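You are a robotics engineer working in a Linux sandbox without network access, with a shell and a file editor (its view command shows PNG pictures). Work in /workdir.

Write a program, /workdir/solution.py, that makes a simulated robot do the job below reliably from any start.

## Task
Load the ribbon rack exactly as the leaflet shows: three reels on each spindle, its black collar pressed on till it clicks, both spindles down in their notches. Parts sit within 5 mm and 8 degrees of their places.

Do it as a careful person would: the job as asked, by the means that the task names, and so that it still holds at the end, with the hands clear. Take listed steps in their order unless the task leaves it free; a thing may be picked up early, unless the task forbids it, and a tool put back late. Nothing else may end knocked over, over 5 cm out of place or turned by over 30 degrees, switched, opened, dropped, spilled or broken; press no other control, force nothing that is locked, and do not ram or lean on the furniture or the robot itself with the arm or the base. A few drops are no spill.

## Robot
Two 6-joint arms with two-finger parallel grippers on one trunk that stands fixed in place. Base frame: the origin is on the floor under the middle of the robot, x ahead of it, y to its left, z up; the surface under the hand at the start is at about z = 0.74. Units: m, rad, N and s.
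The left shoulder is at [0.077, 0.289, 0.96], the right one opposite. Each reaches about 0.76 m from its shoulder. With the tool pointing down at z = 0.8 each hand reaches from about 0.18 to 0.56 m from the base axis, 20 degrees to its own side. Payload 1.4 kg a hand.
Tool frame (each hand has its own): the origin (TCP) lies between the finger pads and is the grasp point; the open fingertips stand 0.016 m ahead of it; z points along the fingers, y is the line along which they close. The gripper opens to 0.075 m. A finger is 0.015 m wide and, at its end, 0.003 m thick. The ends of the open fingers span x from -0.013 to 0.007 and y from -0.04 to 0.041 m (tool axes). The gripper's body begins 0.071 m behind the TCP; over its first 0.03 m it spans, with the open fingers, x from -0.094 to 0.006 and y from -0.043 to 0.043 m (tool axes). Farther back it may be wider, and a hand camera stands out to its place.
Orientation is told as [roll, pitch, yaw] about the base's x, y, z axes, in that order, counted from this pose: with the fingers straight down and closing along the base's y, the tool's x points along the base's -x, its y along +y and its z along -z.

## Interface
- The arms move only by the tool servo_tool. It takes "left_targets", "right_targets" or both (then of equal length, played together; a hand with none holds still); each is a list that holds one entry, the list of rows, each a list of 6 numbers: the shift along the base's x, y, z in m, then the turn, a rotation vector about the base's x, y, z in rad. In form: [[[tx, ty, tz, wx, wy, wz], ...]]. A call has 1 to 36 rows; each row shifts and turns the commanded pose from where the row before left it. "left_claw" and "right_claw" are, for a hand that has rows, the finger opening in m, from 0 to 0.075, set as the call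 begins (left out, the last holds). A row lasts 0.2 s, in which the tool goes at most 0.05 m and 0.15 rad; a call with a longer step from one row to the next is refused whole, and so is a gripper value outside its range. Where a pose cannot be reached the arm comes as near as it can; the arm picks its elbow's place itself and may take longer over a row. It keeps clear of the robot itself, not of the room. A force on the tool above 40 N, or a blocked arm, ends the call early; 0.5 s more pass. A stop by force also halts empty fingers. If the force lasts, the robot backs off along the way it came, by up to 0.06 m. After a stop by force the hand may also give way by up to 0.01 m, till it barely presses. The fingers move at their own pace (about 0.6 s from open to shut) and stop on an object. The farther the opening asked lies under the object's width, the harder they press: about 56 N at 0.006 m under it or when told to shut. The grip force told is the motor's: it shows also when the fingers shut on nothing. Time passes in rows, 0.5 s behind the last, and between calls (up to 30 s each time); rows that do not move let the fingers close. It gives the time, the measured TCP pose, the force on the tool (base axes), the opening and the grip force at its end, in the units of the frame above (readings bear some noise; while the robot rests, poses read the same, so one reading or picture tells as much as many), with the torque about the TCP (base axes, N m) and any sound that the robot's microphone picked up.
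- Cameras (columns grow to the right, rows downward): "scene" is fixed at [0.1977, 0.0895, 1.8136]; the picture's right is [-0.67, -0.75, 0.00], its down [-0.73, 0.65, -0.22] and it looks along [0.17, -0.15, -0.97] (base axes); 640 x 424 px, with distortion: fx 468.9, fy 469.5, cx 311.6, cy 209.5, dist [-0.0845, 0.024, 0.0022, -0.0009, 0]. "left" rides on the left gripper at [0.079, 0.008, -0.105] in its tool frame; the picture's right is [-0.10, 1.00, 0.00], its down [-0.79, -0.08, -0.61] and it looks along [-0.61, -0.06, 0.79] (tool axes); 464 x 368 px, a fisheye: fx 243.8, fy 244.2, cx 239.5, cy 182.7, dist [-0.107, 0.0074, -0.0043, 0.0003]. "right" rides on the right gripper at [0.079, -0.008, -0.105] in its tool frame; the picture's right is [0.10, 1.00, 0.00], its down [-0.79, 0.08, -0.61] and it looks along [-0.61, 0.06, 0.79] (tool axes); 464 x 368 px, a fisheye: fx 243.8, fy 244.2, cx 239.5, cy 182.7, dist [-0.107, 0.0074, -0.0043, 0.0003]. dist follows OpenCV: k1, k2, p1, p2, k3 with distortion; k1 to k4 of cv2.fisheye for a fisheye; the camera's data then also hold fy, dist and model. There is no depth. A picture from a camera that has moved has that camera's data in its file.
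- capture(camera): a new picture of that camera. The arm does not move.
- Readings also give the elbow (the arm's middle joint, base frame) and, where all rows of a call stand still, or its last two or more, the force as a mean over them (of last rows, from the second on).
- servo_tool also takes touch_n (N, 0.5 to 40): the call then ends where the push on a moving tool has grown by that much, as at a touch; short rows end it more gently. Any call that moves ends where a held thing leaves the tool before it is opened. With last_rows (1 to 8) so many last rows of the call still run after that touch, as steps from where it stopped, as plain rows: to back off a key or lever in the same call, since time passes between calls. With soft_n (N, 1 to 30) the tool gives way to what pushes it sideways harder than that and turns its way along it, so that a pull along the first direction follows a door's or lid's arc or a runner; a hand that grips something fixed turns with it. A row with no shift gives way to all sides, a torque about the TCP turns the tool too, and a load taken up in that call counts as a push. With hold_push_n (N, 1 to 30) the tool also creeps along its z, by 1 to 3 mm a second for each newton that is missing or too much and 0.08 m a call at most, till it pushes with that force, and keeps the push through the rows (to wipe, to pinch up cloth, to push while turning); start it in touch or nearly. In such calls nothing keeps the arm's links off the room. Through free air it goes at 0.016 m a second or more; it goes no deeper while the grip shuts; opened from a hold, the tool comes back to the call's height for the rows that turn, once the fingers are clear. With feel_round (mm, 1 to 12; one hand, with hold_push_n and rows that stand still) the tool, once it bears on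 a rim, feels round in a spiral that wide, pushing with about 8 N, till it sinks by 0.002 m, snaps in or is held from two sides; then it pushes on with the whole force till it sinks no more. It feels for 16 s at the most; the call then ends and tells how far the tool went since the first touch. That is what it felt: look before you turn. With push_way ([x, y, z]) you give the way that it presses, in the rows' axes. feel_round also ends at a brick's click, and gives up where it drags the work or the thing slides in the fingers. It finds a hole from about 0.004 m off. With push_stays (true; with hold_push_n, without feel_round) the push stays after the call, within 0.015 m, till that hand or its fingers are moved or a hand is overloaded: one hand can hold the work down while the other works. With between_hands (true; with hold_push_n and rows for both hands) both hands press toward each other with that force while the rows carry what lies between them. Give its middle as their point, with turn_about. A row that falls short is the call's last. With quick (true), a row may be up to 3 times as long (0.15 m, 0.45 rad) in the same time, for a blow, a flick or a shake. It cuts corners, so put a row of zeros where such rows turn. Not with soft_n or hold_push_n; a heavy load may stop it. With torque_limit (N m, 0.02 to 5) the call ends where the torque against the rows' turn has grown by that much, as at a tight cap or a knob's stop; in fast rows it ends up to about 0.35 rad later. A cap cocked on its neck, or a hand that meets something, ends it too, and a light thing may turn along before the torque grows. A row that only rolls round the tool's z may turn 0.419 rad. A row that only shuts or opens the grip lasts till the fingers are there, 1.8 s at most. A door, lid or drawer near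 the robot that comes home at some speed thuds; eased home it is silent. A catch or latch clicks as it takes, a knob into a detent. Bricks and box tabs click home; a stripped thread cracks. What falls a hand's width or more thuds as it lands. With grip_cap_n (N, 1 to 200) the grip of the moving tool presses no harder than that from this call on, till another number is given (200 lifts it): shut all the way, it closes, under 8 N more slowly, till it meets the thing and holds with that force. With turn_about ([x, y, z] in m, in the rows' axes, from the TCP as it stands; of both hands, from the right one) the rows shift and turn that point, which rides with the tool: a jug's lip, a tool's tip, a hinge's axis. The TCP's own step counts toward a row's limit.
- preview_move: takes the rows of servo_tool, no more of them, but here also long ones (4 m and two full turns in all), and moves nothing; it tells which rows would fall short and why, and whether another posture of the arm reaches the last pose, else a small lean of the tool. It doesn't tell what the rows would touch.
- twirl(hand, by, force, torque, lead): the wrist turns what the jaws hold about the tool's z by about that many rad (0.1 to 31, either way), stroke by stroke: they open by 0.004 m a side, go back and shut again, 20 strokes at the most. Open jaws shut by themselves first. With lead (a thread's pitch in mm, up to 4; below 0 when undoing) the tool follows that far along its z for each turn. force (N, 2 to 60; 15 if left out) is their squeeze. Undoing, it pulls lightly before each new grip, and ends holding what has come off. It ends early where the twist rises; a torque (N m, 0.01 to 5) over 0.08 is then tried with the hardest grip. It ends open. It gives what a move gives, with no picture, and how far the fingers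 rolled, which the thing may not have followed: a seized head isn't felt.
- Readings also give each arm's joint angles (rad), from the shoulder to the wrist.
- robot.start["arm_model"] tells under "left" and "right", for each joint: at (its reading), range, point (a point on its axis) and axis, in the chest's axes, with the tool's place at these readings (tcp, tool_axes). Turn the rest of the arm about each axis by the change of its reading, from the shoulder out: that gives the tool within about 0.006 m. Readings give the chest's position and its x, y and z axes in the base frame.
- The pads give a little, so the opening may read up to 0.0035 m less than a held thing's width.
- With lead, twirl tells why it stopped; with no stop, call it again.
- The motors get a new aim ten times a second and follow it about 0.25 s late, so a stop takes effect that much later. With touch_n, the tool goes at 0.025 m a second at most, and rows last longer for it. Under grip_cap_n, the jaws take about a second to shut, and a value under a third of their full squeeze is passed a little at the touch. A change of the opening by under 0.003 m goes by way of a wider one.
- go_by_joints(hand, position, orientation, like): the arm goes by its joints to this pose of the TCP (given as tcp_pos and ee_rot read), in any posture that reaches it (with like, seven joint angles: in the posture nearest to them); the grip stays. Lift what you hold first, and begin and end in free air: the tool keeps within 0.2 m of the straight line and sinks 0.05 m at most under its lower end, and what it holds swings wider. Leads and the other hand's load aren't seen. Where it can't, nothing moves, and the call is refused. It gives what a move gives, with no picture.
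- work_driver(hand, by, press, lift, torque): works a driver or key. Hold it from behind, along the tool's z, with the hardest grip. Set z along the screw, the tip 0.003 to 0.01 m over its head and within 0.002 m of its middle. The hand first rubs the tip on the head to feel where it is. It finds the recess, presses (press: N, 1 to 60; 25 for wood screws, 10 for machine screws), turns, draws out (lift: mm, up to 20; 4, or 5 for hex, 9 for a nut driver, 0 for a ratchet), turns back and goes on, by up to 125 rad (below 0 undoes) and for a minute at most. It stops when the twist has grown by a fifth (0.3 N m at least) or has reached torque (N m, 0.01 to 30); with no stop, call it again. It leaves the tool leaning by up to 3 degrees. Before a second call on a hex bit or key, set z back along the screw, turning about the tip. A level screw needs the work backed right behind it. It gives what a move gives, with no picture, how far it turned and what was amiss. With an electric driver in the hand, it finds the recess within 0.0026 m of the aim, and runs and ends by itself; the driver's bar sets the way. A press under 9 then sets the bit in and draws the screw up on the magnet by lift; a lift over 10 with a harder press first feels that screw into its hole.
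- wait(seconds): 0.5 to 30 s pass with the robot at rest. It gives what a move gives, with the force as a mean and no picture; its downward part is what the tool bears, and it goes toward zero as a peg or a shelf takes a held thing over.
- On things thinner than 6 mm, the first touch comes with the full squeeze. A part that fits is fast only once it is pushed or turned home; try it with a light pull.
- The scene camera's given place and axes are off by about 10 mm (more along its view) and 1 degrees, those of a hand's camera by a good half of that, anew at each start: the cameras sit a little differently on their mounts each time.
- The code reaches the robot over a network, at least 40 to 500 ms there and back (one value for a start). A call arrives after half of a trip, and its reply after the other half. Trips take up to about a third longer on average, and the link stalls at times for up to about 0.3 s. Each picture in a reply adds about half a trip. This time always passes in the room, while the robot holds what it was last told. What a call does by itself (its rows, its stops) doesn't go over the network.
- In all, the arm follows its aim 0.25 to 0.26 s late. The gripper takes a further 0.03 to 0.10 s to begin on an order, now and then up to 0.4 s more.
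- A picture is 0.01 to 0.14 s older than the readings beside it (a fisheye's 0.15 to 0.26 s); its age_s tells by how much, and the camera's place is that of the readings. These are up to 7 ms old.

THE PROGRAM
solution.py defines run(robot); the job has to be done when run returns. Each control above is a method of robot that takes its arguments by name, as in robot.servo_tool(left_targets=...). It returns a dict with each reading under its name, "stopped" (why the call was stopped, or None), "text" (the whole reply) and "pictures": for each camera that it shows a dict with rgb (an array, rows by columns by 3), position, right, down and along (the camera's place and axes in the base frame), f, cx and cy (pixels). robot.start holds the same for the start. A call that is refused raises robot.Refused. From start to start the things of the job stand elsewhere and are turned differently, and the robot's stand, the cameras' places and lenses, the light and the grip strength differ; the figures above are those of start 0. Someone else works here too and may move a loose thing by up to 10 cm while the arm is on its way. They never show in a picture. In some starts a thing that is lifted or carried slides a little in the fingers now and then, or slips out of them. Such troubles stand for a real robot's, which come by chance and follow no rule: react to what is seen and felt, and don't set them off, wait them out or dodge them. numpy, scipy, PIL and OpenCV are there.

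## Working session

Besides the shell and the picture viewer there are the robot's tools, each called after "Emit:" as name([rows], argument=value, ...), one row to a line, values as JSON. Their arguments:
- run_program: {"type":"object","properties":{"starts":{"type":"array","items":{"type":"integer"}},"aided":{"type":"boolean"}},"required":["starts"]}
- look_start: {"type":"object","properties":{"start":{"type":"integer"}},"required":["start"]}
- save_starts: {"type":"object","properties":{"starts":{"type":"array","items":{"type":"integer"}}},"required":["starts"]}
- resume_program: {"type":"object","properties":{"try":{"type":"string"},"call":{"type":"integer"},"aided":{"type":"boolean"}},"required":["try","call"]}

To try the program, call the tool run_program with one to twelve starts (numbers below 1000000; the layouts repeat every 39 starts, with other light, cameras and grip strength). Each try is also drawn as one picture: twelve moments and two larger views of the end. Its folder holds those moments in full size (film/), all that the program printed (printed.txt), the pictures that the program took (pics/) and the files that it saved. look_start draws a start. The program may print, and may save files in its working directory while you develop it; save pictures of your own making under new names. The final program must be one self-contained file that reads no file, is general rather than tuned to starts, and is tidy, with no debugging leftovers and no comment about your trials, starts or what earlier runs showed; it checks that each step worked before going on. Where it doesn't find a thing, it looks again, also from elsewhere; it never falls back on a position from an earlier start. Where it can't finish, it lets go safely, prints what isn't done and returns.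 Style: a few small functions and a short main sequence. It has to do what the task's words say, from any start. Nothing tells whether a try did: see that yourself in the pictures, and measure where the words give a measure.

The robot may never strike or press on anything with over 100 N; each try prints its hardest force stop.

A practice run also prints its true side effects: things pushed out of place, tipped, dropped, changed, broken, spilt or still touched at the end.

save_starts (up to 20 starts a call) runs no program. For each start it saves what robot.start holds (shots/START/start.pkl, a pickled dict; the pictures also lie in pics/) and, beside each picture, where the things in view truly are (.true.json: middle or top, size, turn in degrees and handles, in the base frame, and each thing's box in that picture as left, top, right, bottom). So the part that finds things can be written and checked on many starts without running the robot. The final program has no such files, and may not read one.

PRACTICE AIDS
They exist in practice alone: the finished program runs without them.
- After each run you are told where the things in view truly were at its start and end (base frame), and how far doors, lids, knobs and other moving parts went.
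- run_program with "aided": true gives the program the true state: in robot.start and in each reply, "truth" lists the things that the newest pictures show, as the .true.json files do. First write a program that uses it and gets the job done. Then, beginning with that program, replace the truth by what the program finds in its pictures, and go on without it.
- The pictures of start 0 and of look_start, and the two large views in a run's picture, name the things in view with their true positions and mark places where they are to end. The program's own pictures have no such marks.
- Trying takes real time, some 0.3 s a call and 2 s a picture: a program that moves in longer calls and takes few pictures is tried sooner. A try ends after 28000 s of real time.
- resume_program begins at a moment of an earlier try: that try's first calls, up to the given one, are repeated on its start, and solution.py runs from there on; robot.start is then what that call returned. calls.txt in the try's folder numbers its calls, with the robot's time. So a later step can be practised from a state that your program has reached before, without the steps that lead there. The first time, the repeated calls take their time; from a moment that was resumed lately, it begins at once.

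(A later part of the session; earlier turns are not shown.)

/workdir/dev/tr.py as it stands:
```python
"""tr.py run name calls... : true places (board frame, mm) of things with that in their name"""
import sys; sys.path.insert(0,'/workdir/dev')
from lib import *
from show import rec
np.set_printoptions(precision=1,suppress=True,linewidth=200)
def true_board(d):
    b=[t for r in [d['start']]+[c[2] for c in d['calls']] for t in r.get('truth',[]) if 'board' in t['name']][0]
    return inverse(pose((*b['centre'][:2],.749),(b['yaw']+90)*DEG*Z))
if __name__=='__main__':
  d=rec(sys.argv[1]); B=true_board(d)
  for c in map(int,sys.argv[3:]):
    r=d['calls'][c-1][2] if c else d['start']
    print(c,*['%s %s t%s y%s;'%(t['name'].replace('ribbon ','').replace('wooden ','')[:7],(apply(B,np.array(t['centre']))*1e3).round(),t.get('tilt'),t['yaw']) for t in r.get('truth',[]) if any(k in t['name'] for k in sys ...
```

Emit:
run_program(starts=[121,126,174,252,158,160,161,165,129,130,132,133], aided=true)

```text
start 121: the program ran to its end; ended at 580 s after 335 calls; force stops 0; side effects: none; picture: runs/031_start121/film.png
truly, at the start (base frame, m): wooden spindle middle [0.471, -0.089, 0.813], turned -117.0 degrees; red ribbon reel middle [0.254, -0.064, 0.76], turned 30.0 degrees; white ribbon reel middle [0.274, 0.304, 0.76], turned 150.0 degrees; green ribbon reel middle [0.264, 0.158, 0.76], turned -11.0 degrees; wooden spindle middle [0.338, -0.084, 0.813], turned 177.0 degrees; blue ribbon reel middle [0.29, -0.281, 0.76], turned 1.0 degrees; yellow ribbon reel middle [0.458, 0.157, 0.76], turned 65.0 degrees; pink ribbon reel middle [0.44, -0.262, 0.76], turned 41.0 degrees; black collar middle [0.515, 0.328, 0.755], turned -106.0 degrees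; black collar middle [0.527, 0.034, 0.755], turned 81.0 degrees; ribbon rack middle [0.41, 0.035, 0.796], turned -90.0 degrees; ribbon project board middle [0.39, 0.035, 0.754], turned -90.0 degrees
truly, at the end (base frame, m): wooden spindle middle [0.45, 0.036, 0.831], turned 0.0 degrees; red ribbon reel middle [0.37, 0.057, 0.804], turned -180.0 degrees; white ribbon reel middle [0.37, 0.035, 0.804], turned 0.0 degrees; green ribbon reel middle [0.37, 0.012, 0.804], turned -180.0 degrees; wooden spindle middle [0.37, 0.035, 0.805], turned 0.0 degrees; blue ribbon reel middle [0.45, 0.059, 0.83], turned -180.0 degrees; yellow ribbon reel middle [0.451, 0.035, 0.83], turned 0.0 degrees; pink ribbon reel middle [0.451, 0.013, 0.83], turned -180.0 degrees; black collar middle [0.451, -0.004, 0.831], turned 0.0 degrees; black collar middle [0.37, -0.005, 0.805], turned -180.0 degrees

start 126: the program ran to its end; ended at 766 s after 422 calls; force stops 0; side effects: none; picture: runs/031_start126/film.png
truly, at the start (base frame, m): wooden spindle middle [0.598, -0.073, 0.804], turned -169.0 degrees; red ribbon reel middle [0.433, -0.344, 0.76], turned 145.0 degrees; white ribbon reel middle [0.56, 0.249, 0.76], turned 6.0 degrees; green ribbon reel middle [0.436, 0.204, 0.76], turned 98.0 degrees; wooden spindle middle [0.604, 0.041, 0.804], turned -166.0 degrees; blue ribbon reel middle [0.385, -0.132, 0.76], turned 15.0 degrees; yellow ribbon reel middle [0.452, 0.374, 0.751], turned 28.0 degrees; pink ribbon reel middle [0.332, -0.331, 0.76], turned -66.0 degrees; black collar middle [0.456, 0.291, 0.755], turned 156.0 degrees; black collar middle [0.557, -0.194, 0.755], turned 84.0 degrees; ribbon rack middle [0.46, -0.015, 0.796], turned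 -90.0 degrees; ribbon project board middle [0.44, -0.015, 0.754], turned -90.0 degrees
truly, at the end (base frame, m): wooden spindle middle [0.419, -0.016, 0.805], turned 0.0 degrees; red ribbon reel middle [0.419, 0.007, 0.804], turned 0.0 degrees; white ribbon reel middle [0.419, -0.016, 0.804], turned -180.0 degrees; green ribbon reel middle [0.42, -0.039, 0.804], turned -180.0 degrees; wooden spindle middle [0.501, -0.015, 0.831], turned 0.0 degrees; blue ribbon reel middle [0.501, 0.008, 0.83], turned 0.0 degrees; yellow ribbon reel middle [0.5, -0.016, 0.83], turned 0.0 degrees; pink ribbon reel middle [0.5, -0.039, 0.83], turned -180.0 degrees; black collar middle [0.501, -0.056, 0.831], turned -180.0 degrees; black collar middle [0.42, -0.056, 0.805], turned 0.0 degrees

start 174: the program ran to its end; ended at 1021 s after 595 calls; force stops 0; side effects: none; picture: runs/031_start174/film.png
truly, at the start (base frame, m): wooden spindle middle [0.322, 0.134, 0.813], turned 146.0 degrees; red ribbon reel middle [0.738, -0.035, 0.76], turned 114.0 degrees; white ribbon reel middle [0.462, 0.201, 0.76], turned -67.0 degrees; green ribbon reel middle [0.25, 0.168, 0.76], turned -42.0 degrees; wooden spindle middle [0.496, -0.172, 0.804], turned 135.0 degrees; blue ribbon reel middle [0.679, -0.151, 0.76], turned -163.0 degrees; yellow ribbon reel middle [0.327, 0.047, 0.76], turned -26.0 degrees; pink ribbon reel middle [0.793, -0.146, 0.758], turned -146.0 degrees; black collar middle [0.537, -0.049, 0.755], turned 47.0 degrees; black collar middle [0.606, -0.252, 0.755], turned 46.0 degrees; ribbon rack middle [0.513, 0.067, 0.796], turned -45.0 degrees; ribbon project board middle [0.499, 0.053, 0.754], turned -45.0 degrees; ribbon leaflet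 middle [0.651, 0.34, 0.873], turned -57.0 degrees
truly, at the end (base frame, m): wooden spindle middle [0.483, 0.039, 0.805], turned -131.0 degrees; red ribbon reel middle [0.468, 0.054, 0.804], turned -135.0 degrees; white ribbon reel middle [0.484, 0.039, 0.804], turned -135.0 degrees; green ribbon reel middle [0.499, 0.023, 0.804], turned 45.0 degrees; wooden spindle middle [0.541, 0.095, 0.831], turned -135.0 degrees; blue ribbon reel middle [0.525, 0.112, 0.83], turned -136.0 degrees; yellow ribbon reel middle [0.541, 0.095, 0.83], turned 45.0 degrees; pink ribbon reel middle [0.557, 0.079, 0.83], turned -135.0 degrees; black collar middle [0.512, 0.011, 0.805], turned 45.0 degrees; black collar middle [0.569, 0.067, 0.831], turned 44.0 degrees; ribbon leaflet middle [0.651, 0.34, 0.873], turned -57.0 degrees

start 252: the program ran to its end; ended at 1091 s after 611 calls; force stops 0; side effects: none; picture: runs/031_start252/film.png
truly, at the start (base frame, m): wooden spindle middle [0.322, 0.134, 0.813], turned 146.0 degrees; red ribbon reel middle [0.738, -0.035, 0.76], turned 114.0 degrees; white ribbon reel middle [0.462, 0.201, 0.76], turned -67.0 degrees; green ribbon reel middle [0.25, 0.168, 0.76], turned -42.0 degrees; wooden spindle middle [0.496, -0.172, 0.804], turned 135.0 degrees; blue ribbon reel middle [0.679, -0.151, 0.76], turned -163.0 degrees; yellow ribbon reel middle [0.327, 0.047, 0.76], turned -26.0 degrees; pink ribbon reel middle [0.793, -0.146, 0.758], turned -146.0 degrees; black collar middle [0.537, -0.05, 0.755], turned 47.0 degrees; black collar middle [0.606, -0.252, 0.755], turned 45.0 degrees; ribbon rack middle [0.513, 0.067, 0.796], turned -45.0 degrees; ribbon project board middle [0.499, 0.053, 0.754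], turned -45.0 degrees; ribbon leaflet middle [0.651, 0.34, 0.873], turned -57.0 degrees
truly, at the end (base frame, m): wooden spindle middle [0.483, 0.039, 0.805], turned 45.0 degrees; red ribbon reel middle [0.467, 0.055, 0.804], turned -135.0 degrees; white ribbon reel middle [0.484, 0.039, 0.804], turned -135.0 degrees; green ribbon reel middle [0.5, 0.023, 0.804], turned 45.0 degrees; wooden spindle middle [0.542, 0.095, 0.831], turned 45.0 degrees; blue ribbon reel middle [0.525, 0.111, 0.83], turned -135.0 degrees; yellow ribbon reel middle [0.541, 0.096, 0.83], turned -135.0 degrees; pink ribbon reel middle [0.557, 0.079, 0.83], turned -136.0 degrees; black collar middle [0.512, 0.011, 0.805], turned 45.0 degrees; black collar middle [0.57, 0.067, 0.831], turned 45.0 degrees; ribbon leaflet middle [0.651, 0.34, 0.873], turned -57.0 degrees

start 158: the program ran to its end; ended at 658 s after 380 calls; force stops 0; side effects: none; picture: runs/031_start158/film.png
truly, at the start (base frame, m): wooden spindle middle [0.297, -0.054, 0.813], turned 160.0 degrees; red ribbon reel middle [0.323, 0.021, 0.76], turned 38.0 degrees; white ribbon reel middle [0.331, 0.326, 0.76], turned 71.0 degrees; green ribbon reel middle [0.505, 0.406, 0.76], turned -40.0 degrees; wooden spindle middle [0.342, 0.158, 0.813], turned -169.0 degrees; blue ribbon reel middle [0.448, -0.207, 0.76], turned -90.0 degrees; yellow ribbon reel middle [0.526, 0.199, 0.76], turned -114.0 degrees; pink ribbon reel middle [0.588, 0.039, 0.76], turned 15.0 degrees; black collar middle [0.345, 0.404, 0.755], turned 154.0 degrees; black collar middle [0.488, -0.049, 0.755], turned -43.0 degrees; ribbon rack middle [0.46, 0.085, 0.796], turned -90.0 degrees; ribbon project board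 middle [0.44, 0.085, 0.754], turned -90.0 degrees
truly, at the end (base frame, m): wooden spindle middle [0.42, 0.084, 0.805], turned 0.0 degrees; red ribbon reel middle [0.42, 0.107, 0.804], turned 180.0 degrees; white ribbon reel middle [0.42, 0.084, 0.804], turned 180.0 degrees; green ribbon reel middle [0.42, 0.062, 0.804], turned 0.0 degrees; wooden spindle middle [0.5, 0.085, 0.831], turned 0.0 degrees; blue ribbon reel middle [0.5, 0.108, 0.83], turned 180.0 degrees; yellow ribbon reel middle [0.5, 0.085, 0.83], turned 180.0 degrees; pink ribbon reel middle [0.5, 0.063, 0.83], turned 180.0 degrees; black collar middle [0.5, 0.044, 0.831], turned 0.0 degrees; black collar middle [0.42, 0.044, 0.805], turned 180.0 degrees

start 160: the program ran to its end; ended at 685 s after 409 calls; force stops 0; side effects: none; picture: runs/031_start160/film.png
truly, at the start (base frame, m): wooden spindle middle [0.471, -0.089, 0.813], turned -117.0 degrees; red ribbon reel middle [0.254, -0.064, 0.76], turned 30.0 degrees; white ribbon reel middle [0.274, 0.304, 0.76], turned 150.0 degrees; green ribbon reel middle [0.264, 0.158, 0.76], turned -12.0 degrees; wooden spindle middle [0.338, -0.084, 0.813], turned 177.0 degrees; blue ribbon reel middle [0.29, -0.281, 0.76], turned 1.0 degrees; yellow ribbon reel middle [0.458, 0.157, 0.76], turned 65.0 degrees; pink ribbon reel middle [0.44, -0.262, 0.76], turned 41.0 degrees; black collar middle [0.515, 0.328, 0.755], turned -106.0 degrees; black collar middle [0.527, 0.034, 0.755], turned 81.0 degrees; ribbon rack middle [0.41, 0.035, 0.796], turned -90.0 degrees; ribbon project board middle [0.39, 0.035, 0.754], turned -90.0 degrees
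truly, at the end (base frame, m): wooden spindle middle [0.45, 0.035, 0.831], turned 0.0 degrees; red ribbon reel middle [0.369, 0.057, 0.804], turned 180.0 degrees; white ribbon reel middle [0.369, 0.034, 0.804], turned 0.0 degrees; green ribbon reel middle [0.37, 0.011, 0.804], turned 180.0 degrees; wooden spindle middle [0.369, 0.034, 0.805], turned 0.0 degrees; blue ribbon reel middle [0.449, 0.058, 0.83], turned -180.0 degrees; yellow ribbon reel middle [0.45, 0.035, 0.83], turned 0.0 degrees; pink ribbon reel middle [0.45, 0.013, 0.83], turned -180.0 degrees; black collar middle [0.45, -0.005, 0.831], turned 0.0 degrees; black collar middle [0.369, -0.006, 0.805], turned 180.0 degrees

start 161: the program ran to its end; ended at 545 s after 302 calls; force stops 0; side effects: none; picture: runs/031_start161/film.png
truly, at the start (base frame, m): wooden spindle middle [0.301, 0.323, 0.813], turned 13.0 degrees; red ribbon reel middle [0.528, -0.154, 0.76], turned -101.0 degrees; white ribbon reel middle [0.434, 0.318, 0.76], turned 106.0 degrees; green ribbon reel middle [0.324, 0.156, 0.76], turned -15.0 degrees; wooden spindle middle [0.635, -0.224, 0.751], turned -93.0 degrees; blue ribbon reel middle [0.437, -0.342, 0.751], turned -169.0 degrees; yellow ribbon reel middle [0.513, 0.218, 0.76], turned 100.0 degrees; pink ribbon reel middle [0.329, -0.23, 0.76], turned 178.0 degrees; black collar middle [0.408, 0.4, 0.746], turned -52.0 degrees; black collar middle [0.509, -0.077, 0.755], turned -65.0 degrees; ribbon rack middle [0.41, 0.035, 0.796], turned -90.0 degrees; ribbon project board middle [0.39, 0.035, 0.754], turned -90.0 degrees
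truly, at the end (base frame, m): wooden spindle middle [0.451, 0.036, 0.831], turned -180.0 degrees; red ribbon reel middle [0.371, 0.058, 0.804], turned 0.0 degrees; white ribbon reel middle [0.371, 0.035, 0.804], turned -180.0 degrees; green ribbon reel middle [0.371, 0.013, 0.804], turned -180.0 degrees; wooden spindle middle [0.371, 0.035, 0.805], turned -180.0 degrees; blue ribbon reel middle [0.45, 0.059, 0.83], turned 0.0 degrees; yellow ribbon reel middle [0.451, 0.036, 0.83], turned -180.0 degrees; pink ribbon reel middle [0.451, 0.014, 0.83], turned 0.0 degrees; black collar middle [0.451, -0.004, 0.831], turned 0.0 degrees; black collar middle [0.371, -0.005, 0.805], turned -180.0 degrees

start 165: the program ran to its end; ended at 679 s after 419 calls; force stops 0; side effects: none; picture: runs/031_start165/film.png
truly, at the start (base frame, m): wooden spindle middle [0.598, -0.073, 0.804], turned -169.0 degrees; red ribbon reel middle [0.433, -0.344, 0.76], turned 145.0 degrees; white ribbon reel middle [0.56, 0.249, 0.76], turned 6.0 degrees; green ribbon reel middle [0.436, 0.204, 0.76], turned 98.0 degrees; wooden spindle middle [0.604, 0.041, 0.804], turned -166.0 degrees; blue ribbon reel middle [0.385, -0.132, 0.76], turned 15.0 degrees; yellow ribbon reel middle [0.452, 0.374, 0.751], turned 28.0 degrees; pink ribbon reel middle [0.332, -0.331, 0.76], turned -66.0 degrees; black collar middle [0.456, 0.291, 0.755], turned 156.0 degrees; black collar middle [0.557, -0.194, 0.755], turned 84.0 degrees; ribbon rack middle [0.46, -0.015, 0.796], turned -90.0 degrees; ribbon project board middle [0.44, -0.015, 0.754], turned -90.0 degrees
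truly, at the end (base frame, m): wooden spindle middle [0.42, -0.015, 0.805], turned 0.0 degrees; red ribbon reel middle [0.42, 0.008, 0.804], turned 0.0 degrees; white ribbon reel middle [0.42, -0.014, 0.804], turned 0.0 degrees; green ribbon reel middle [0.42, -0.037, 0.804], turned -180.0 degrees; wooden spindle middle [0.5, -0.014, 0.831], turned 0.0 degrees; blue ribbon reel middle [0.5, 0.009, 0.83], turned -180.0 degrees; yellow ribbon reel middle [0.5, -0.015, 0.83], turned 0.0 degrees; pink ribbon reel middle [0.5, -0.037, 0.83], turned -180.0 degrees; black collar middle [0.5, -0.054, 0.831], turned -180.0 degrees; black collar middle [0.42, -0.055, 0.805], turned 0.0 degrees

start 129: the program ran to its end; ended at 682 s after 307 calls; force stops 0; side effects: none; picture: runs/031_start129/film.png
truly, at the start (base frame, m): wooden spindle middle [0.243, 0.034, 0.813], turned -6.0 degrees; red ribbon reel middle [0.491, -0.202, 0.76], turned -14.0 degrees; white ribbon reel middle [0.429, 0.208, 0.76], turned 29.0 degrees; green ribbon reel middle [0.411, 0.301, 0.76], turned -95.0 degrees; wooden spindle middle [0.472, -0.32, 0.804], turned 69.0 degrees; blue ribbon reel middle [0.263, -0.21, 0.76], turned 143.0 degrees; yellow ribbon reel middle [0.399, 0.412, 0.751], turned 81.0 degrees; pink ribbon reel middle [0.359, -0.197, 0.76], turned 119.0 degrees; black collar middle [0.311, 0.272, 0.755], turned 24.0 degrees; black collar middle [0.343, -0.064, 0.755], turned 146.0 degrees; ribbon rack middle [0.41, 0.035, 0.796], turned -90.0 degrees; ribbon project board middle [0.39, 0.035, 0.754], turned -90.0 degrees; ribbon leaflet middle [0.657, 0.023, 0.873], turned -90.0 degrees
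truly, at the end (base frame, m): wooden spindle middle [0.369, 0.034, 0.805], turned 180.0 degrees; red ribbon reel middle [0.369, 0.057, 0.804], turned 180.0 degrees; white ribbon reel middle [0.369, 0.034, 0.804], turned 180.0 degrees; green ribbon reel middle [0.369, 0.011, 0.804], turned 0.0 degrees; wooden spindle middle [0.45, 0.035, 0.831], turned 1.0 degrees; blue ribbon reel middle [0.45, 0.058, 0.83], turned 180.0 degrees; yellow ribbon reel middle [0.45, 0.034, 0.83], turned 180.0 degrees; pink ribbon reel middle [0.45, 0.012, 0.83], turned 0.0 degrees; black collar middle [0.449, -0.005, 0.831], turned 180.0 degrees; black collar middle [0.369, -0.006, 0.805], turned 0.0 degrees

start 130: the program ran to its end; ended at 504 s after 311 calls; force stops 0; side effects: none; picture: runs/031_start130/film.png
truly, at the start (base frame, m): wooden spindle middle [0.331, -0.215, 0.813], turned -69.0 degrees; red ribbon reel middle [0.512, -0.216, 0.76], turned -16.0 degrees; white ribbon reel middle [0.261, -0.033, 0.76], turned 31.0 degrees; green ribbon reel middle [0.243, 0.092, 0.76], turned 176.0 degrees; wooden spindle middle [0.276, -0.158, 0.813], turned -177.0 degrees; blue ribbon reel middle [0.427, -0.246, 0.76], turned 12.0 degrees; yellow ribbon reel middle [0.546, -0.052, 0.759], turned -86.0 degrees; pink ribbon reel middle [0.419, -0.411, 0.759], turned 160.0 degrees; black collar middle [0.245, 0.208, 0.755], turned 55.0 degrees; black collar middle [0.521, -0.444, 0.746], turned -169.0 degrees; ribbon rack middle [0.41, -0.065, 0.796], turned -90.0 degrees; ribbon project board middle [0.39, -0.065, 0.754], turned -90.0 degrees; ribbon leaflet middle [0.707, -0.103, 0.873], turned -86.0 degrees
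truly, at the end (base frame, m): wooden spindle middle [0.37, -0.064, 0.805], turned 180.0 degrees; red ribbon reel middle [0.37, -0.041, 0.804], turned 180.0 degrees; white ribbon reel middle [0.369, -0.064, 0.804], turned 180.0 degrees; green ribbon reel middle [0.37, -0.087, 0.804], turned 0.0 degrees; wooden spindle middle [0.45, -0.065, 0.831], turned 0.0 degrees; blue ribbon reel middle [0.45, -0.042, 0.83], turned 180.0 degrees; yellow ribbon reel middle [0.45, -0.066, 0.83], turned -1.0 degrees; pink ribbon reel middle [0.45, -0.088, 0.83], turned 0.0 degrees; black collar middle [0.45, -0.105, 0.831], turned 180.0 degrees; black collar middle [0.37, -0.104, 0.805], turned 0.0 degrees

start 132: the program ran to its end; ended at 708 s after 401 calls; force stops 0; side effects: none; picture: runs/031_start132/film.png
truly, at the start (base frame, m): wooden spindle middle [0.301, 0.407, 0.804], turned -63.0 degrees; red ribbon reel middle [0.472, -0.17, 0.76], turned 35.0 degrees; white ribbon reel middle [0.216, 0.261, 0.76], turned -35.0 degrees; green ribbon reel middle [0.332, 0.237, 0.76], turned -71.0 degrees; wooden spindle middle [0.343, -0.162, 0.813], turned 105.0 degrees; blue ribbon reel middle [0.206, -0.258, 0.76], turned -174.0 degrees; yellow ribbon reel middle [0.47, 0.168, 0.76], turned -80.0 degrees; pink ribbon reel middle [0.336, -0.355, 0.751], turned 73.0 degrees; black collar middle [0.205, -0.069, 0.755], turned -11.0 degrees; black collar middle [0.466, -0.078, 0.755], turned 122.0 degrees; ribbon rack middle [0.36, 0.035, 0.796], turned -90.0 degrees; ribbon project board middle [0.34, 0.035, 0.754], turned -90.0 degrees; ribbon leaflet middle [0.669, 0.1, 0.873], turned -82.0 degrees
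truly, at the end (base frame, m): wooden spindle middle [0.401, 0.036, 0.831], turned 0.0 degrees; red ribbon reel middle [0.32, 0.057, 0.804], turned -180.0 degrees; white ribbon reel middle [0.32, 0.034, 0.804], turned -180.0 degrees; green ribbon reel middle [0.32, 0.011, 0.804], turned 0.0 degrees; wooden spindle middle [0.32, 0.034, 0.805], turned 0.0 degrees; blue ribbon reel middle [0.401, 0.059, 0.83], turned 0.0 degrees; yellow ribbon reel middle [0.401, 0.036, 0.83], turned 0.0 degrees; pink ribbon reel middle [0.401, 0.014, 0.83], turned 180.0 degrees; black collar middle [0.401, -0.004, 0.831], turned -180.0 degrees; black collar middle [0.32, -0.006, 0.805], turned 0.0 degrees

start 133: the program ran to its end; ended at 666 s after 372 calls; force stops 0; side effects: none; picture: runs/031_start133/film.png
truly, at the start (base frame, m): wooden spindle middle [0.3, -0.023, 0.813], turned -174.0 degrees; red ribbon reel middle [0.37, -0.447, 0.751], turned 155.0 degrees; white ribbon reel middle [0.41, 0.137, 0.76], turned -115.0 degrees; green ribbon reel middle [0.396, 0.266, 0.76], turned -107.0 degrees; wooden spindle middle [0.587, 0.063, 0.813], turned 165.0 degrees; blue ribbon reel middle [0.498, -0.342, 0.76], turned 179.0 degrees; yellow ribbon reel middle [0.518, 0.122, 0.76], turned 20.0 degrees; pink ribbon reel middle [0.332, -0.321, 0.76], turned -87.0 degrees; black collar middle [0.394, 0.063, 0.755], turned 93.0 degrees; black collar middle [0.419, -0.318, 0.755], turned -146.0 degrees; ribbon rack middle [0.46, -0.065, 0.796], turned -90.0 degrees; ribbon project board middle [0.44, -0.065, 0.754], turned -90.0 degrees
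truly, at the end (base frame, m): wooden spindle middle [0.42, -0.064, 0.805], turned 0.0 degrees; red ribbon reel middle [0.42, -0.043, 0.804], turned 0.0 degrees; white ribbon reel middle [0.42, -0.065, 0.804], turned 0.0 degrees; green ribbon reel middle [0.42, -0.087, 0.804], turned -180.0 degrees; wooden spindle middle [0.5, -0.065, 0.831], turned 0.0 degrees; blue ribbon reel middle [0.499, -0.043, 0.83], turned 0.0 degrees; yellow ribbon reel middle [0.5, -0.066, 0.83], turned -180.0 degrees; pink ribbon reel middle [0.5, -0.088, 0.83], turned 180.0 degrees; black collar middle [0.5, -0.105, 0.831], turned 0.0 degrees; black collar middle [0.42, -0.104, 0.805], turned 0.0 degrees
```

```bash
cd /workdir && rm -rf bak/src_11 && cp -r src bak/src_11 && python3 dev/sum.py "031*"
```

```text
== 031_start121 layout 4 OK | 335   579s  | takes 13 | pecks 4 | snaps 2
== 031_start126 layout 9 OK | 422   765s  | takes 17 | pecks 9 blu@242:3xr99 | snaps 2
== 031_start129 layout 12 OK | 307   681s  | takes 14 | pecks 2 | snaps 2
    132   291s the collar part is not where it was.
    134   296s no hand gets the collar part to its place.
    134   296s SEEK collar
== 031_start130 layout 13 OK | 311   504s  | takes 13 | pecks 3 | snaps 2
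== 031_start132 layout 15 OK | 401   708s  | takes 18 | pecks 7 spi@185:4xl19 | snaps 2
     18    39s SEEK pink
    128   247s the collar part is not where it was.
    369   652s the spindle part lies otherwise than planned.
== 031_start133 layout 16 OK | 372   666s  | takes 15 | pecks 5 | snaps 2
== 031_start158 layout 2 OK | 380   658s  | takes 15 | pecks 5 | snaps 2
== 031_start160 layout 4 OK | 409   684s  | takes 13 | pecks 17 whi@103:11xl99 | snaps 2
== 031_start161 layout 5 OK | 302   545s  | takes 13 | pecks 1 | snaps 2
== 031_start165 layout 9 OK | 419   679s  | takes 17 | pecks 8 yel@285:5xr99 | snaps 2
== 031_start174 layout 18 OK | 595  1021s  | takes 22 | pecks 13 spi@292:4xr19 spi@363:3xr19 | snaps 2
     23    64s the blue part lies otherwise than planned.
     27    70s the blue part is not where it was.
    289   530s the spindle part sits askew in the fingers.
== 031_start252 layout 18 OK | 611  1090s  | takes 22 | pecks 18 whi@199:4xl99 pin@431:9xl99 | snaps 2
    307   563s the spindle part lies otherwise than planned.
    570   998s the left arm was stopped: stopped in row 10 (left hand): the held thing left the tool; the commanded pose is now the measur
    570   998s SEEK spindle
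```

```bash
cd /workdir && awk '$1>=103 && $1<=135' runs/031_start160/log.txt | cut -c1-175 | head -70; python3 dev/tr.py 31/160 white,spindle 104 110 114 116 118 120 122 124 126
```

```text
 103   196s      glide l [-118.4  274.8   41.2] lag [0.6 1.9 3.1] F [-0.3 -0.2 -1.8] 
 103   196s   held, opening 53.2 force 43
 103   196s PUT white [   0.  -135.    52.9]
 104   202s      travel l [   1.9 -134.4  155.7] lag [-1.2 -0.2 -2.3] F [ 3.2 -3.6  1.1] 
 105   202s   look l  452/737 [-0.8  0.9 -4.6  1.3 -0.4 -0.1]
 105   202s     hold white True 0.88 best 0.88 [-0.8 -0.2  0.2 -0.5  1.1  0.2] foot [   1.2 -133.8  151.1]
 105   202s     fit spindle 1 0.88 at [   0.  -136.5   -0.2] moved [-0.3 -1.2 -0.4] axis [ 0.   0.7 57.3] turned 0.6
 106   204s      glide l [  -2.4 -133.7  132.8] lag [ 1.6 -1.6  8.3] F [-0.1 -0.9  0.1] 
 107   205s      nudge l [ 1.7 -1.  -0.3] [   1.3 -137.4  140.9] lag [-0.2  0.7 -0.1] F [-2.7  2.5 -1.8] 
 108   206s      nudge l [-0.9  1.6 -8.4] [  -1.  -133.7  126.4] lag [ 1.1 -1.   6. ] F [ 3.4 -4.5  1.7] 
 108   206s   rim at [   0.1 -135.2  128.5]
 109   207s      nudge l [ 0.8 -1.   0. ] [   0.3 -134.2  127.8] lag [ 0.6 -1.6  4.6] F [-10.9  11.   -3.6] 
 110   208s      nudge l [ -0.1  -0.7 -13.9] [   6.1 -141.   129.7] lag [ -3.5   5.  -11.2] F [  9.7 -11.8   5.6] 
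 110   208s   RIM white left 128 False calls 2
 111   210s      nudge l [ 0.   0.  27.2] [   2.  -136.4  147. ] lag [-0.7 -0.3 -1.3] F [-7.7  8.5 -4.5] 
 112   211s      nudge l [0. 0. 0.] [   2.2 -136.8  146.9] lag [-0.8  0.2 -1.2] F [-3.5  3.2 -1.9] 
 113   211s   look l  461/724 [-0.   0.1  0.8  0.  -0.1  0. ]
 113   211s     hold white True 0.86 best 0.86 [-0.   0.   0.1 -0.1 -0.   0. ] foot [   2.3 -136.7  147.7]
 113   211s     fit spindle 1 0.86 at [   0.2 -136.8   -0.1] moved [-0.1 -1.5 -0.3] axis [-0.   0.7 57.3] turned 0.6
 114   212s      nudge l [ -1.6   1.  -15.2] [  -0.3 -133.5  126. ] lag [ 0.3 -1.2  5.2] F [ 2.4 -2.2  0.8] 
 114   212s   rim at [  -0.1 -135.2  128.5]
 115   213s      nudge l [ 0.2 -1.2  0. ] [   0.1 -134.4  127.5] lag [ 0.  -1.6  3.7] F [-3.4  2.6 -2.1] 
 116   215s      nudge l [ -0.1  -0.6 -12.8] [   0.9 -134.9  116.9] lag [-0.5 -1.2  1.6] F [ 8.6 -8.1  1.8] 
 116   215s   RIM white left 128 True calls 2
 117   216s      nudge l [ -0.7  -0.2 -14.3] [   0.1 -134.7  101. ] lag [-0.3 -1.4  3.1] F [ 2.8 -3.1  0.6] 
 117   216s   rim at [  -0.1 -135.2   98.6]
 118   217s      nudge l [ -0.1  -0.4 -15.6] [   3.6 -139.5  100.5] lag [ -3.7   2.5 -11.8] F [ 3.9 -2.8  5. ] 
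 118   217s   RIM white left 99 False calls 1
 119   219s      nudge l [ 0.   0.  27.8] [   0.8 -136.   116.4] lag [-1.9 -1.5 -0. ] F [ 0.8 -0.8 -1.1] 
 120   220s      nudge l [0. 0. 0.] [   0.9 -136.1  116.1] lag [-1.6 -1.1  0.3] F [-1.1  1.8 -0.8] 
 121   220s   look l  452/715 [ 0.7  0.2 -0.2  0.   0.  -0.1]
 121   220s     hold white True 0.88 best 0.88 [ 0.  -0.  -0.  -0.1 -0.1  0. ] foot [   1.6 -135.9  115.9]
 121   220s     fit spindle 1 0.88 at [   0.2 -136.6    0.3] moved [ 0.1 -1.8  0.1] axis [ 0.2  0.3 57.3] turned 0.3
 122   222s      nudge l [ -0.6  -0.5 -13.3] [   0.6 -136.1  104.7] lag [-0.8 -0.9 -1.8] F [ 1.9 -2.5  1.5] 
 122   222s   rim at [   0.7 -136.6   98.6]
 123   223s      nudge l [  0.   -0.3 -16.1] [   4.8 -141.1   99.9] lag [ -4.9   3.2 -13.1] F [ 4.9 -4.7  5.8] 
 123   223s   RIM white left 99 False calls 1
 124   225s      nudge l [ 0.   0.  29.1] [   1.4 -137.2  116.4] lag [-1.8 -0.6 -0.5] F [-7.4  9.2 -4.8] 
 125   226s      nudge l [0. 0. 0.] [   1.3 -137.1  116.6] lag [-1.8 -0.7 -0.7] F [-2.6  2.9 -0.9] 
 126   226s   look l  447/714 [ 0.6  0.5 -0.1 -0.   0.   0. ]
 126   226s     hold white True 0.86 best 0.86 [-0.   0.   0.   0.1 -0.  -0. ] foot [   1.9 -136.7  116.4]
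 126   226s     fit spindle 1 0.88 at [   0.1 -136.8    0.4] moved [ 0.3 -1.9  0.2] axis [ 0.5  0.4 57.3] turned 0.5
 127   228s      nudge l [ -0.3   0.9 -13.8] [   0.8 -135.6  102.9] lag [-1.4 -1.  -1. ] F [-3.9  4.5  0.8] 
 127   228s   rim at [   1.5 -135.4   98.6]
 128   229s      nudge l [  0.5   0.1 -14.3] [   3.7 -138.6   99.5] lag [ -4.3   1.3 -12. ] F [ 7.2 -8.5  5.6] 
 128   229s   RIM white left 99 False calls 1
 129   231s      nudge l [ 0.  0. 28.] [   1.6 -135.9  115.9] lag [-1.5 -0.5 -0.4] F [ 0.9 -0.9 -0.7] 
 130   232s      nudge l [0. 0. 0.] [   1.6 -135.9  115.5] lag [-1.4 -0.4 -0. ] F [-2.3  0.8 -0.8] 
 131   232s   look l  482/715 [-0.4 -0.2  0.  -0.   0.   0. ]
 131   232s     hold white True 0.86 best 0.86 [ 0.   0.  -0.  -0.1 -0.   0. ] foot [   1.2 -136.   115.6]
 131   232s     fit spindle 1 0.89 at [   0.  -136.7    0.4] moved [ 0.1 -1.8  0.2] axis [ 0.3  0.4 57.3] turned 0.4
 132   233s      nudge l [ -0.9  -0.  -13. ] [   0.2 -135.1  104.1] lag [-1.  -1.  -1.5] F [ 2.6 -1.   0.9] 
 132   233s   rim at [  -0.1 -136.1   98.6]
 133   235s      nudge l [ -0.2  -0.7 -15.5] [   4.  -141.3   99.7] lag [ -4.6   4.2 -12.5] F [ 4.2 -3.3  6.4] 
 133   235s   RIM white left 99 False calls 1
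 134   236s      nudge l [ 0.   0.  28.5] [  -0.  -136.3  114.6] lag [-1.  -0.6  1.1] F [-2.8  4.3 -2.3] 
 135   237s      nudge l [0. 0. 0.] [   0.  -136.5  114.9] lag [-1.4 -0.7  0.8] F [-1.9  2.4 -1.1] 
104 spindle [  81. -124.   64.] t0 y-117.0; white r [   2. -134.  162.] t1 y173.0; spindle [   0. -135.   65.] t0 y-164.0;
110 spindle [  81. -124.   64.] t0 y-117.0; white r [   6. -141.  141.] t3 y173.0; spindle [   2. -137.   66.] t3 y-164.0;
114 spindle [  81. -124.   64.] t0 y-117.0; white r [   0. -134.  136.] t0 y173.0; spindle [   0. -135.   65.] t0 y-164.0;
116 spindle [  81. -124.   64.] t0 y-117.0; white r [   1. -135.  127.] t1 y173.0; spindle [   0. -135.   65.] t0 y-164.0;
118 spindle [  81. -124.   64.] t0 y-117.0; white r [   4. -139.  111.] t3 y173.0; spindle [   2. -137.   66.] t3 y-164.0;
120 spindle [  81. -124.   64.] t0 y-117.0; white r [   2. -136.  127.] t1 y173.0; spindle [   0. -135.   65.] t0 y-164.0;
122 spindle [  81. -124.   64.] t0 y-117.0; white r [   1. -136.  115.] t1 y173.0; spindle [   0. -135.   65.] t0 y-164.0;
124 spindle [  81. -124.   64.] t0 y-117.0; white r [   2. -137.  127.] t1 y173.0; spindle [   1. -136.   65.] t0 y-164.0;
126 spindle [  81. -124.   64.] t0 y-117.0; white r [   2. -137.  127.] t1 y173.0; spindle [   1. -136.   65.] t0 y-164.0;
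```

```bash
cd /workdir && awk 'length>120 {print FILENAME": "FNR": "length}' src/* | wc -l; awk 'length>120 {print substr(FILENAME,5,2)":"FNR": "$0}' src/*; python3 -m pyflakes dev/lib.py 2>&1 | head; awk 'length>110' src/* | wc -l
```

```text
7
06:33:         return np.mean([presence(views, reel, place @ pose(-reel.height / 2 * Z)) for reel, place in part.pieces(frames)[1:4]], 0)
06:142:     probes = np.vstack([foot + 0.04 * slope, edges - 0.012 * sides]), np.vstack([foot - 0.01 * X, edges + 0.012 * sides])
08:48:             costs = abs(joints[:, 5]) + 0.5 * abs(joints[:, 4] - np.pi / 2) + 3 * tools[:, 2, 2] + 0.3 * arm.unease(joints)
08:79:         around = mesh([-0.13, 0.02, 0.19], np.linspace(-0.38, 0.38, 5), [0]) + np.random.uniform(-0.03, 0.03, 3) * [1, 1, 0]
08:103:         if norm(part.middle(part.pose) - view.eye) < 0.2 and view.sees(part.balls(part.pose)[:, :3], solids).mean() > 0.6 \
09:101:     costs = np.minimum((15 if berth.host else 2) * (choices[:, 1] - 10 * DEG) ** 2, 1) + 2 * (choices[:, 1] > 35 * DEG) * len(berth.rims)
10:143:         if all(sink(arm, rest, rim + 0.004) and pass_rim(arm, rest, rim) for rim in rims) and sink(arm, rest, berth.drop):
python3.13: No module named pyflakes
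29
```

```bash
cd /workdir && awk '$1>=15 && $1<=36' runs/031_start174/log.txt | cut -c1-190 | grep -v survey | head -50; python3 dev/tr.py 31/174 blue 0 20 22 24 26 28 30; echo; awk '$1>=270 && $1<=330' runs/031_start174/log.txt | cut -c1-170 | grep -v "nudge\|look"
```

```text
  15    39s      travel l [ 72.8  12.2 201.5] lag [ 0.3 -1.8 -1.5] F [-5.5  3.  -1.5] 
  16    39s   look l  467/594 [-0.6  0.7  1.2 -0.2  0.2 -0.4]
  17    43s      travel l [125.3 458.4 250.1] lag [-1.3  0.1  0.3] F [ 0.6  0.6 -0.5] 
  18    48s      travel r [-142.8  -76.7  201.7] lag [ 0.8 -0.2 -1.7] F [8.5 3.1 2.7] 
  19    48s   look r  653/921 [-0.2 -0.3  1.   0.1 -0.1 -0.1]
  19    48s TAKE blue by right cost 3.4 lean 50 from [ -17.  -272.2   -0.1] to [-113.7   29.4    0. ]
  20    62s      travel r [ -48.6 -260.5   72.2] lag [-1.4 -0.1 -4.6] F [ 1.3 -0.1  1.2] 
  21    62s   look r  367/539 [ 1.1 -1.6 -1.5  0.   0.  -0. ]
  21    62s     loc blue 0 0.81 [80.8 81.4 80.1] at [ -14.3 -272.6   -1. ] moved [ 2.7 -0.6 -0.9] axis [ 0.3 -0.1 57.3]
  22    64s      glide r [ -39.3 -266.8   39.8] lag [ 2.9  0.1 -0.2] F [-3.4 -0.1  0.4] 
  23    64s   look r  247/357 [-0.6 -0.4 -0.1 -0.1 -0.1 -0.1]
  23    64s     loc blue 0 0.85 [82.3 85.5 82.3] at [ -11.4 -273.1   -1.3] moved [ 2.8 -0.4 -0.3] axis [-0.8  0.  57.3]
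  23    64s PRINT Setback: the blue part lies otherwise than planned.
  23    64s RECOVER 1
  24    67s      nudge r [ 0.   0.  54.4] [ -38.6 -267.6   87.9] lag [1.4 0.6 6. ] F [11.7  2.2 -3.4] 
  25    68s      nudge r [0.  0.  2.1] [ -39.  -267.2   87.7] lag [1.9 0.4 8.3] F [-1.1 -0.4 -1.3] 
  25    68s TAKE blue by right cost 3.7 lean 40 from [ -11.4 -273.1   -1.3] to [-113.7   29.4    0. ]
  26    70s      travel r [ -40.  -265.4   73.6] lag [-0.4  0.3 -3.7] F [-1.8 -0.8  0.3] 
  27    70s   look r  393/701 [-0.  -0.2  0.4 -0.   0.   0. ]
  27    70s     loc blue 0 0.00 [0. 0. 0.] at [ -11.4 -273.1    0. ] moved [ 0.1 -0.   1.3] axis [ 0.  -0.  57.3]
  27    70s     match blue 1 None
  27    70s     match blue 1 (array([   4.5, -191.7,   -1.2]), array([ 0.2,  0.1, 57.3]))
  27    70s PRINT Setback: the blue part is not where it was.
  27    70s RECOVER 2
  28    72s      nudge r [ 0.   0.  23.7] [ -42.  -264.2   85.6] lag [2.4 0.6 8.5] F [-15.6  -2.5  -1.1] 
  29    74s      nudge r [0.  0.  4.4] [ -41.3 -263.7   91.5] lag [ 0.9 -1.4  7. ] F [ 0.6  0.1 -1.7] 
  29    74s TAKE blue by right cost 5.1 lean 40 from [   4.5 -191.7   -1.2] to [-113.7  -44.1    0. ]
  30    86s      travel r [ -14.6 -172.5   78.7] lag [-2.2  0.3 -4.4] F [1.3 0.7 0.8] 
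  31    86s   look r  488/779 [-0.2  0.7 -0.3 -0.3  0.1  0.3]
  31    86s     loc blue 0 0.84 [83.8 84.4 87. ] at [   3.1 -193.7   -0.9] moved [-1.4 -2.   0.3] axis [-0.2  0.3 57.3]
  32    88s      glide r [ -11.1 -176.3   46.2] lag [ 1.  -3.   0.2] F [-3.2 -1.1  0.9] 
  33    88s   look r  431/649 [ 0.1 -0.5 -0.3  0.   0.1 -0.1]
  33    88s     loc blue 0 0.84 [86.5 84.  85.9] at [   3.2 -193.8   -0.6] moved [ 0.1 -0.1  0.2] axis [-0.1  0.2 57.3]
  34    90s      nudge r [  6.8  -9.6 -22.8] [  -4.2 -187.9   25.2] lag [ 0.7 -1.7 -2. ] F [-2.9 -0.5  0.8] 
  35    91s      nudge r [-0.1  1.4 -2. ] [  -2.9 -188.8   26. ] lag [-1.  -0.4 -4.9] F [-0.5 -0.5  1. ] 
  36    92s      nudge r [-1.3  2.3 -2.9] [  -4.7 -188.1   20.7] lag [-0.9  0.3 -2.4] F [-0.3 -0.3  0.5] 
0 blue re [ -17. -272.   11.] t0 y-163.0;
20 blue re [ -17. -272.   11.] t0 y-163.0;
22 blue re [ -17. -272.   11.] t0 y-163.0;
24 blue re [ -17. -272.   11.] t0 y-163.0;
26 blue re [   1. -192.   11.] t0 y-163.0;
28 blue re [   1. -192.   11.] t0 y-163.0;
30 blue re [   1. -192.   11.] t0 y-163.0;

 270   485s     loc collar 0 0.61 [60.8 68. ] at [  0.2 135.7  98.9] moved [0.2 0.7 0.5] axis [ 0.1 -0.  57.3]
 270   485s     loc collar 0 0.61 [60.8 68. ] at [  0.2 135.7  98.9] moved [0.2 0.7 0.5] axis [ 0.1 -0.  57.3]
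 270   485s TAKE spindle by right cost 2.7 lean 70 from [ -0.1 135.5   0.3] to [-20.   62.5  55.5]
 271   490s      travel l [126.8 459.3 249.7] lag [-2.3  0.   0.5] F [2.  0.2 1.2] 
 272   497s      travel r [-32.8 146.5 117.6] lag [-0.1  1.8 -3.2] F [-0.2 -0.4  1.2] 
 273   497s     loc spindle 4 0.77 [76.6 76.5 78.1] at [  0.1 136.5   1.5] moved [-0.7  1.   1.3] axis [-0.9 -0.  57.3]
 274   500s      glide r [-15.1 144.4  93.3] lag [ 0.2  3.1 -2.4] F [-1.1 -4.  -2.1] 
 275   500s     loc spindle 4 0.66 [65.9 60.5 67.4] at [  0.5 136.9   1.8] moved [ 1.4 -0.4  0.2] axis [ 0.1 -0.7 57.3]
 280   507s      grip r [ -1.6 138.8  70.5] lag [-0.5 -1.1 -5.3] F [-1.   0.4  1.7] 
 281   508s      glide r [ -4.9 135.6  34.1] lag [4.1 2.1 7.6] F [ 3.9 10.5 -2.9] 
 281   508s   held, opening 52.4 force 43
 281   508s PUT spindle [-20.   62.5  55.5]
 282   515s      travel r [-23.6  58.9 109.7] lag [ 3.6  2.8 -0.2] F [ 7.2  2.3 -1.4] 
 283   515s     hold spindle True 0.42 best 0.47 [ 2.6 -0.1 -1.5 -0.8 -0.1  2.4] foot [-23.7  63.3 115.6]
 284   526s      glide r [-22.9  61.8 102.6] lag [ 3.2 -0.2  1.5] F [-11.5  -5.9   0.3] 
 289   530s     hold spindle True 0.35 best 0.66 [20.1 -0.1  8.7  0.3 -1.4 -1. ] foot [-21.1  82.7 102.7]
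 289   530s PRINT Setback: the spindle part sits askew in the fingers.
 289   530s RECOVER 3
 292   542s     hold spindle True 0.62 best 0.62 [-0.1  0.2  0.3  0.2 -0.6 -0.5] foot [-21.   83.1 180.8]
 292   542s PUT spindle [  0.  135.    1.5]
 293   548s      travel r [ -8.7 133.2  39.7] lag [6.5 0.9 4.4] F [-2.  -2.8 -0.4] 
 294   548s     hold spindle True 0.61 best 0.61 [ 0.5  1.  -0.6 -0.6  1.1  1.5] foot [ -9.7 138.1  37.4]
 295   550s      glide r [ -4.7 135.9  26. ] lag [ 3.  -1.   1.5] F [0.1 0.2 0.1] 
 296   551s   rim at [  0. 135.  19.]
 298   553s   RIM spindle right 19 False calls 2
 301   556s     hold spindle True 0.68 best 0.68 [-0.3  0.1  0.7 -0.  -0.1  0.1] foot [  0.5 130.4  29.9]
 303   558s   rim at [ -0.3 135.3  19. ]
 305   560s   RIM spindle right 19 False calls 2
 308   563s     hold spindle True 0.63 best 0.63 [ 0.5 -0.2 -0.9  0.   0.6 -0.1] foot [ -2.7 133.9  30.6]
 310   566s   rim at [  0.  134.4  19. ]
 312   568s   RIM spindle right 19 False calls 2
 315   570s     hold spindle True 0.63 best 0.63 [-0.5 -0.1  1.1 -0.  -0.6  0.1] foot [ -0.9 133.1  31.4]
 317   573s   rim at [  0.4 135.5  19. ]
 318   574s   RIM spindle right 19 False calls 1
 321   577s     hold spindle True 0.64 best 0.64 [ 0.   0.1 -0.2  0.   0.2 -0. ] foot [  0.2 135.5  31.7]
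 323   580s   rim at [ -0.8 134.9  19. ]
 328   585s   RIM spindle right 19 True calls 5
 330   587s      glide r [ -2.7 136.3  92.9] lag [ 1.4 -0.3  1.1] F [ 1.   3.1 -0.4] 
```

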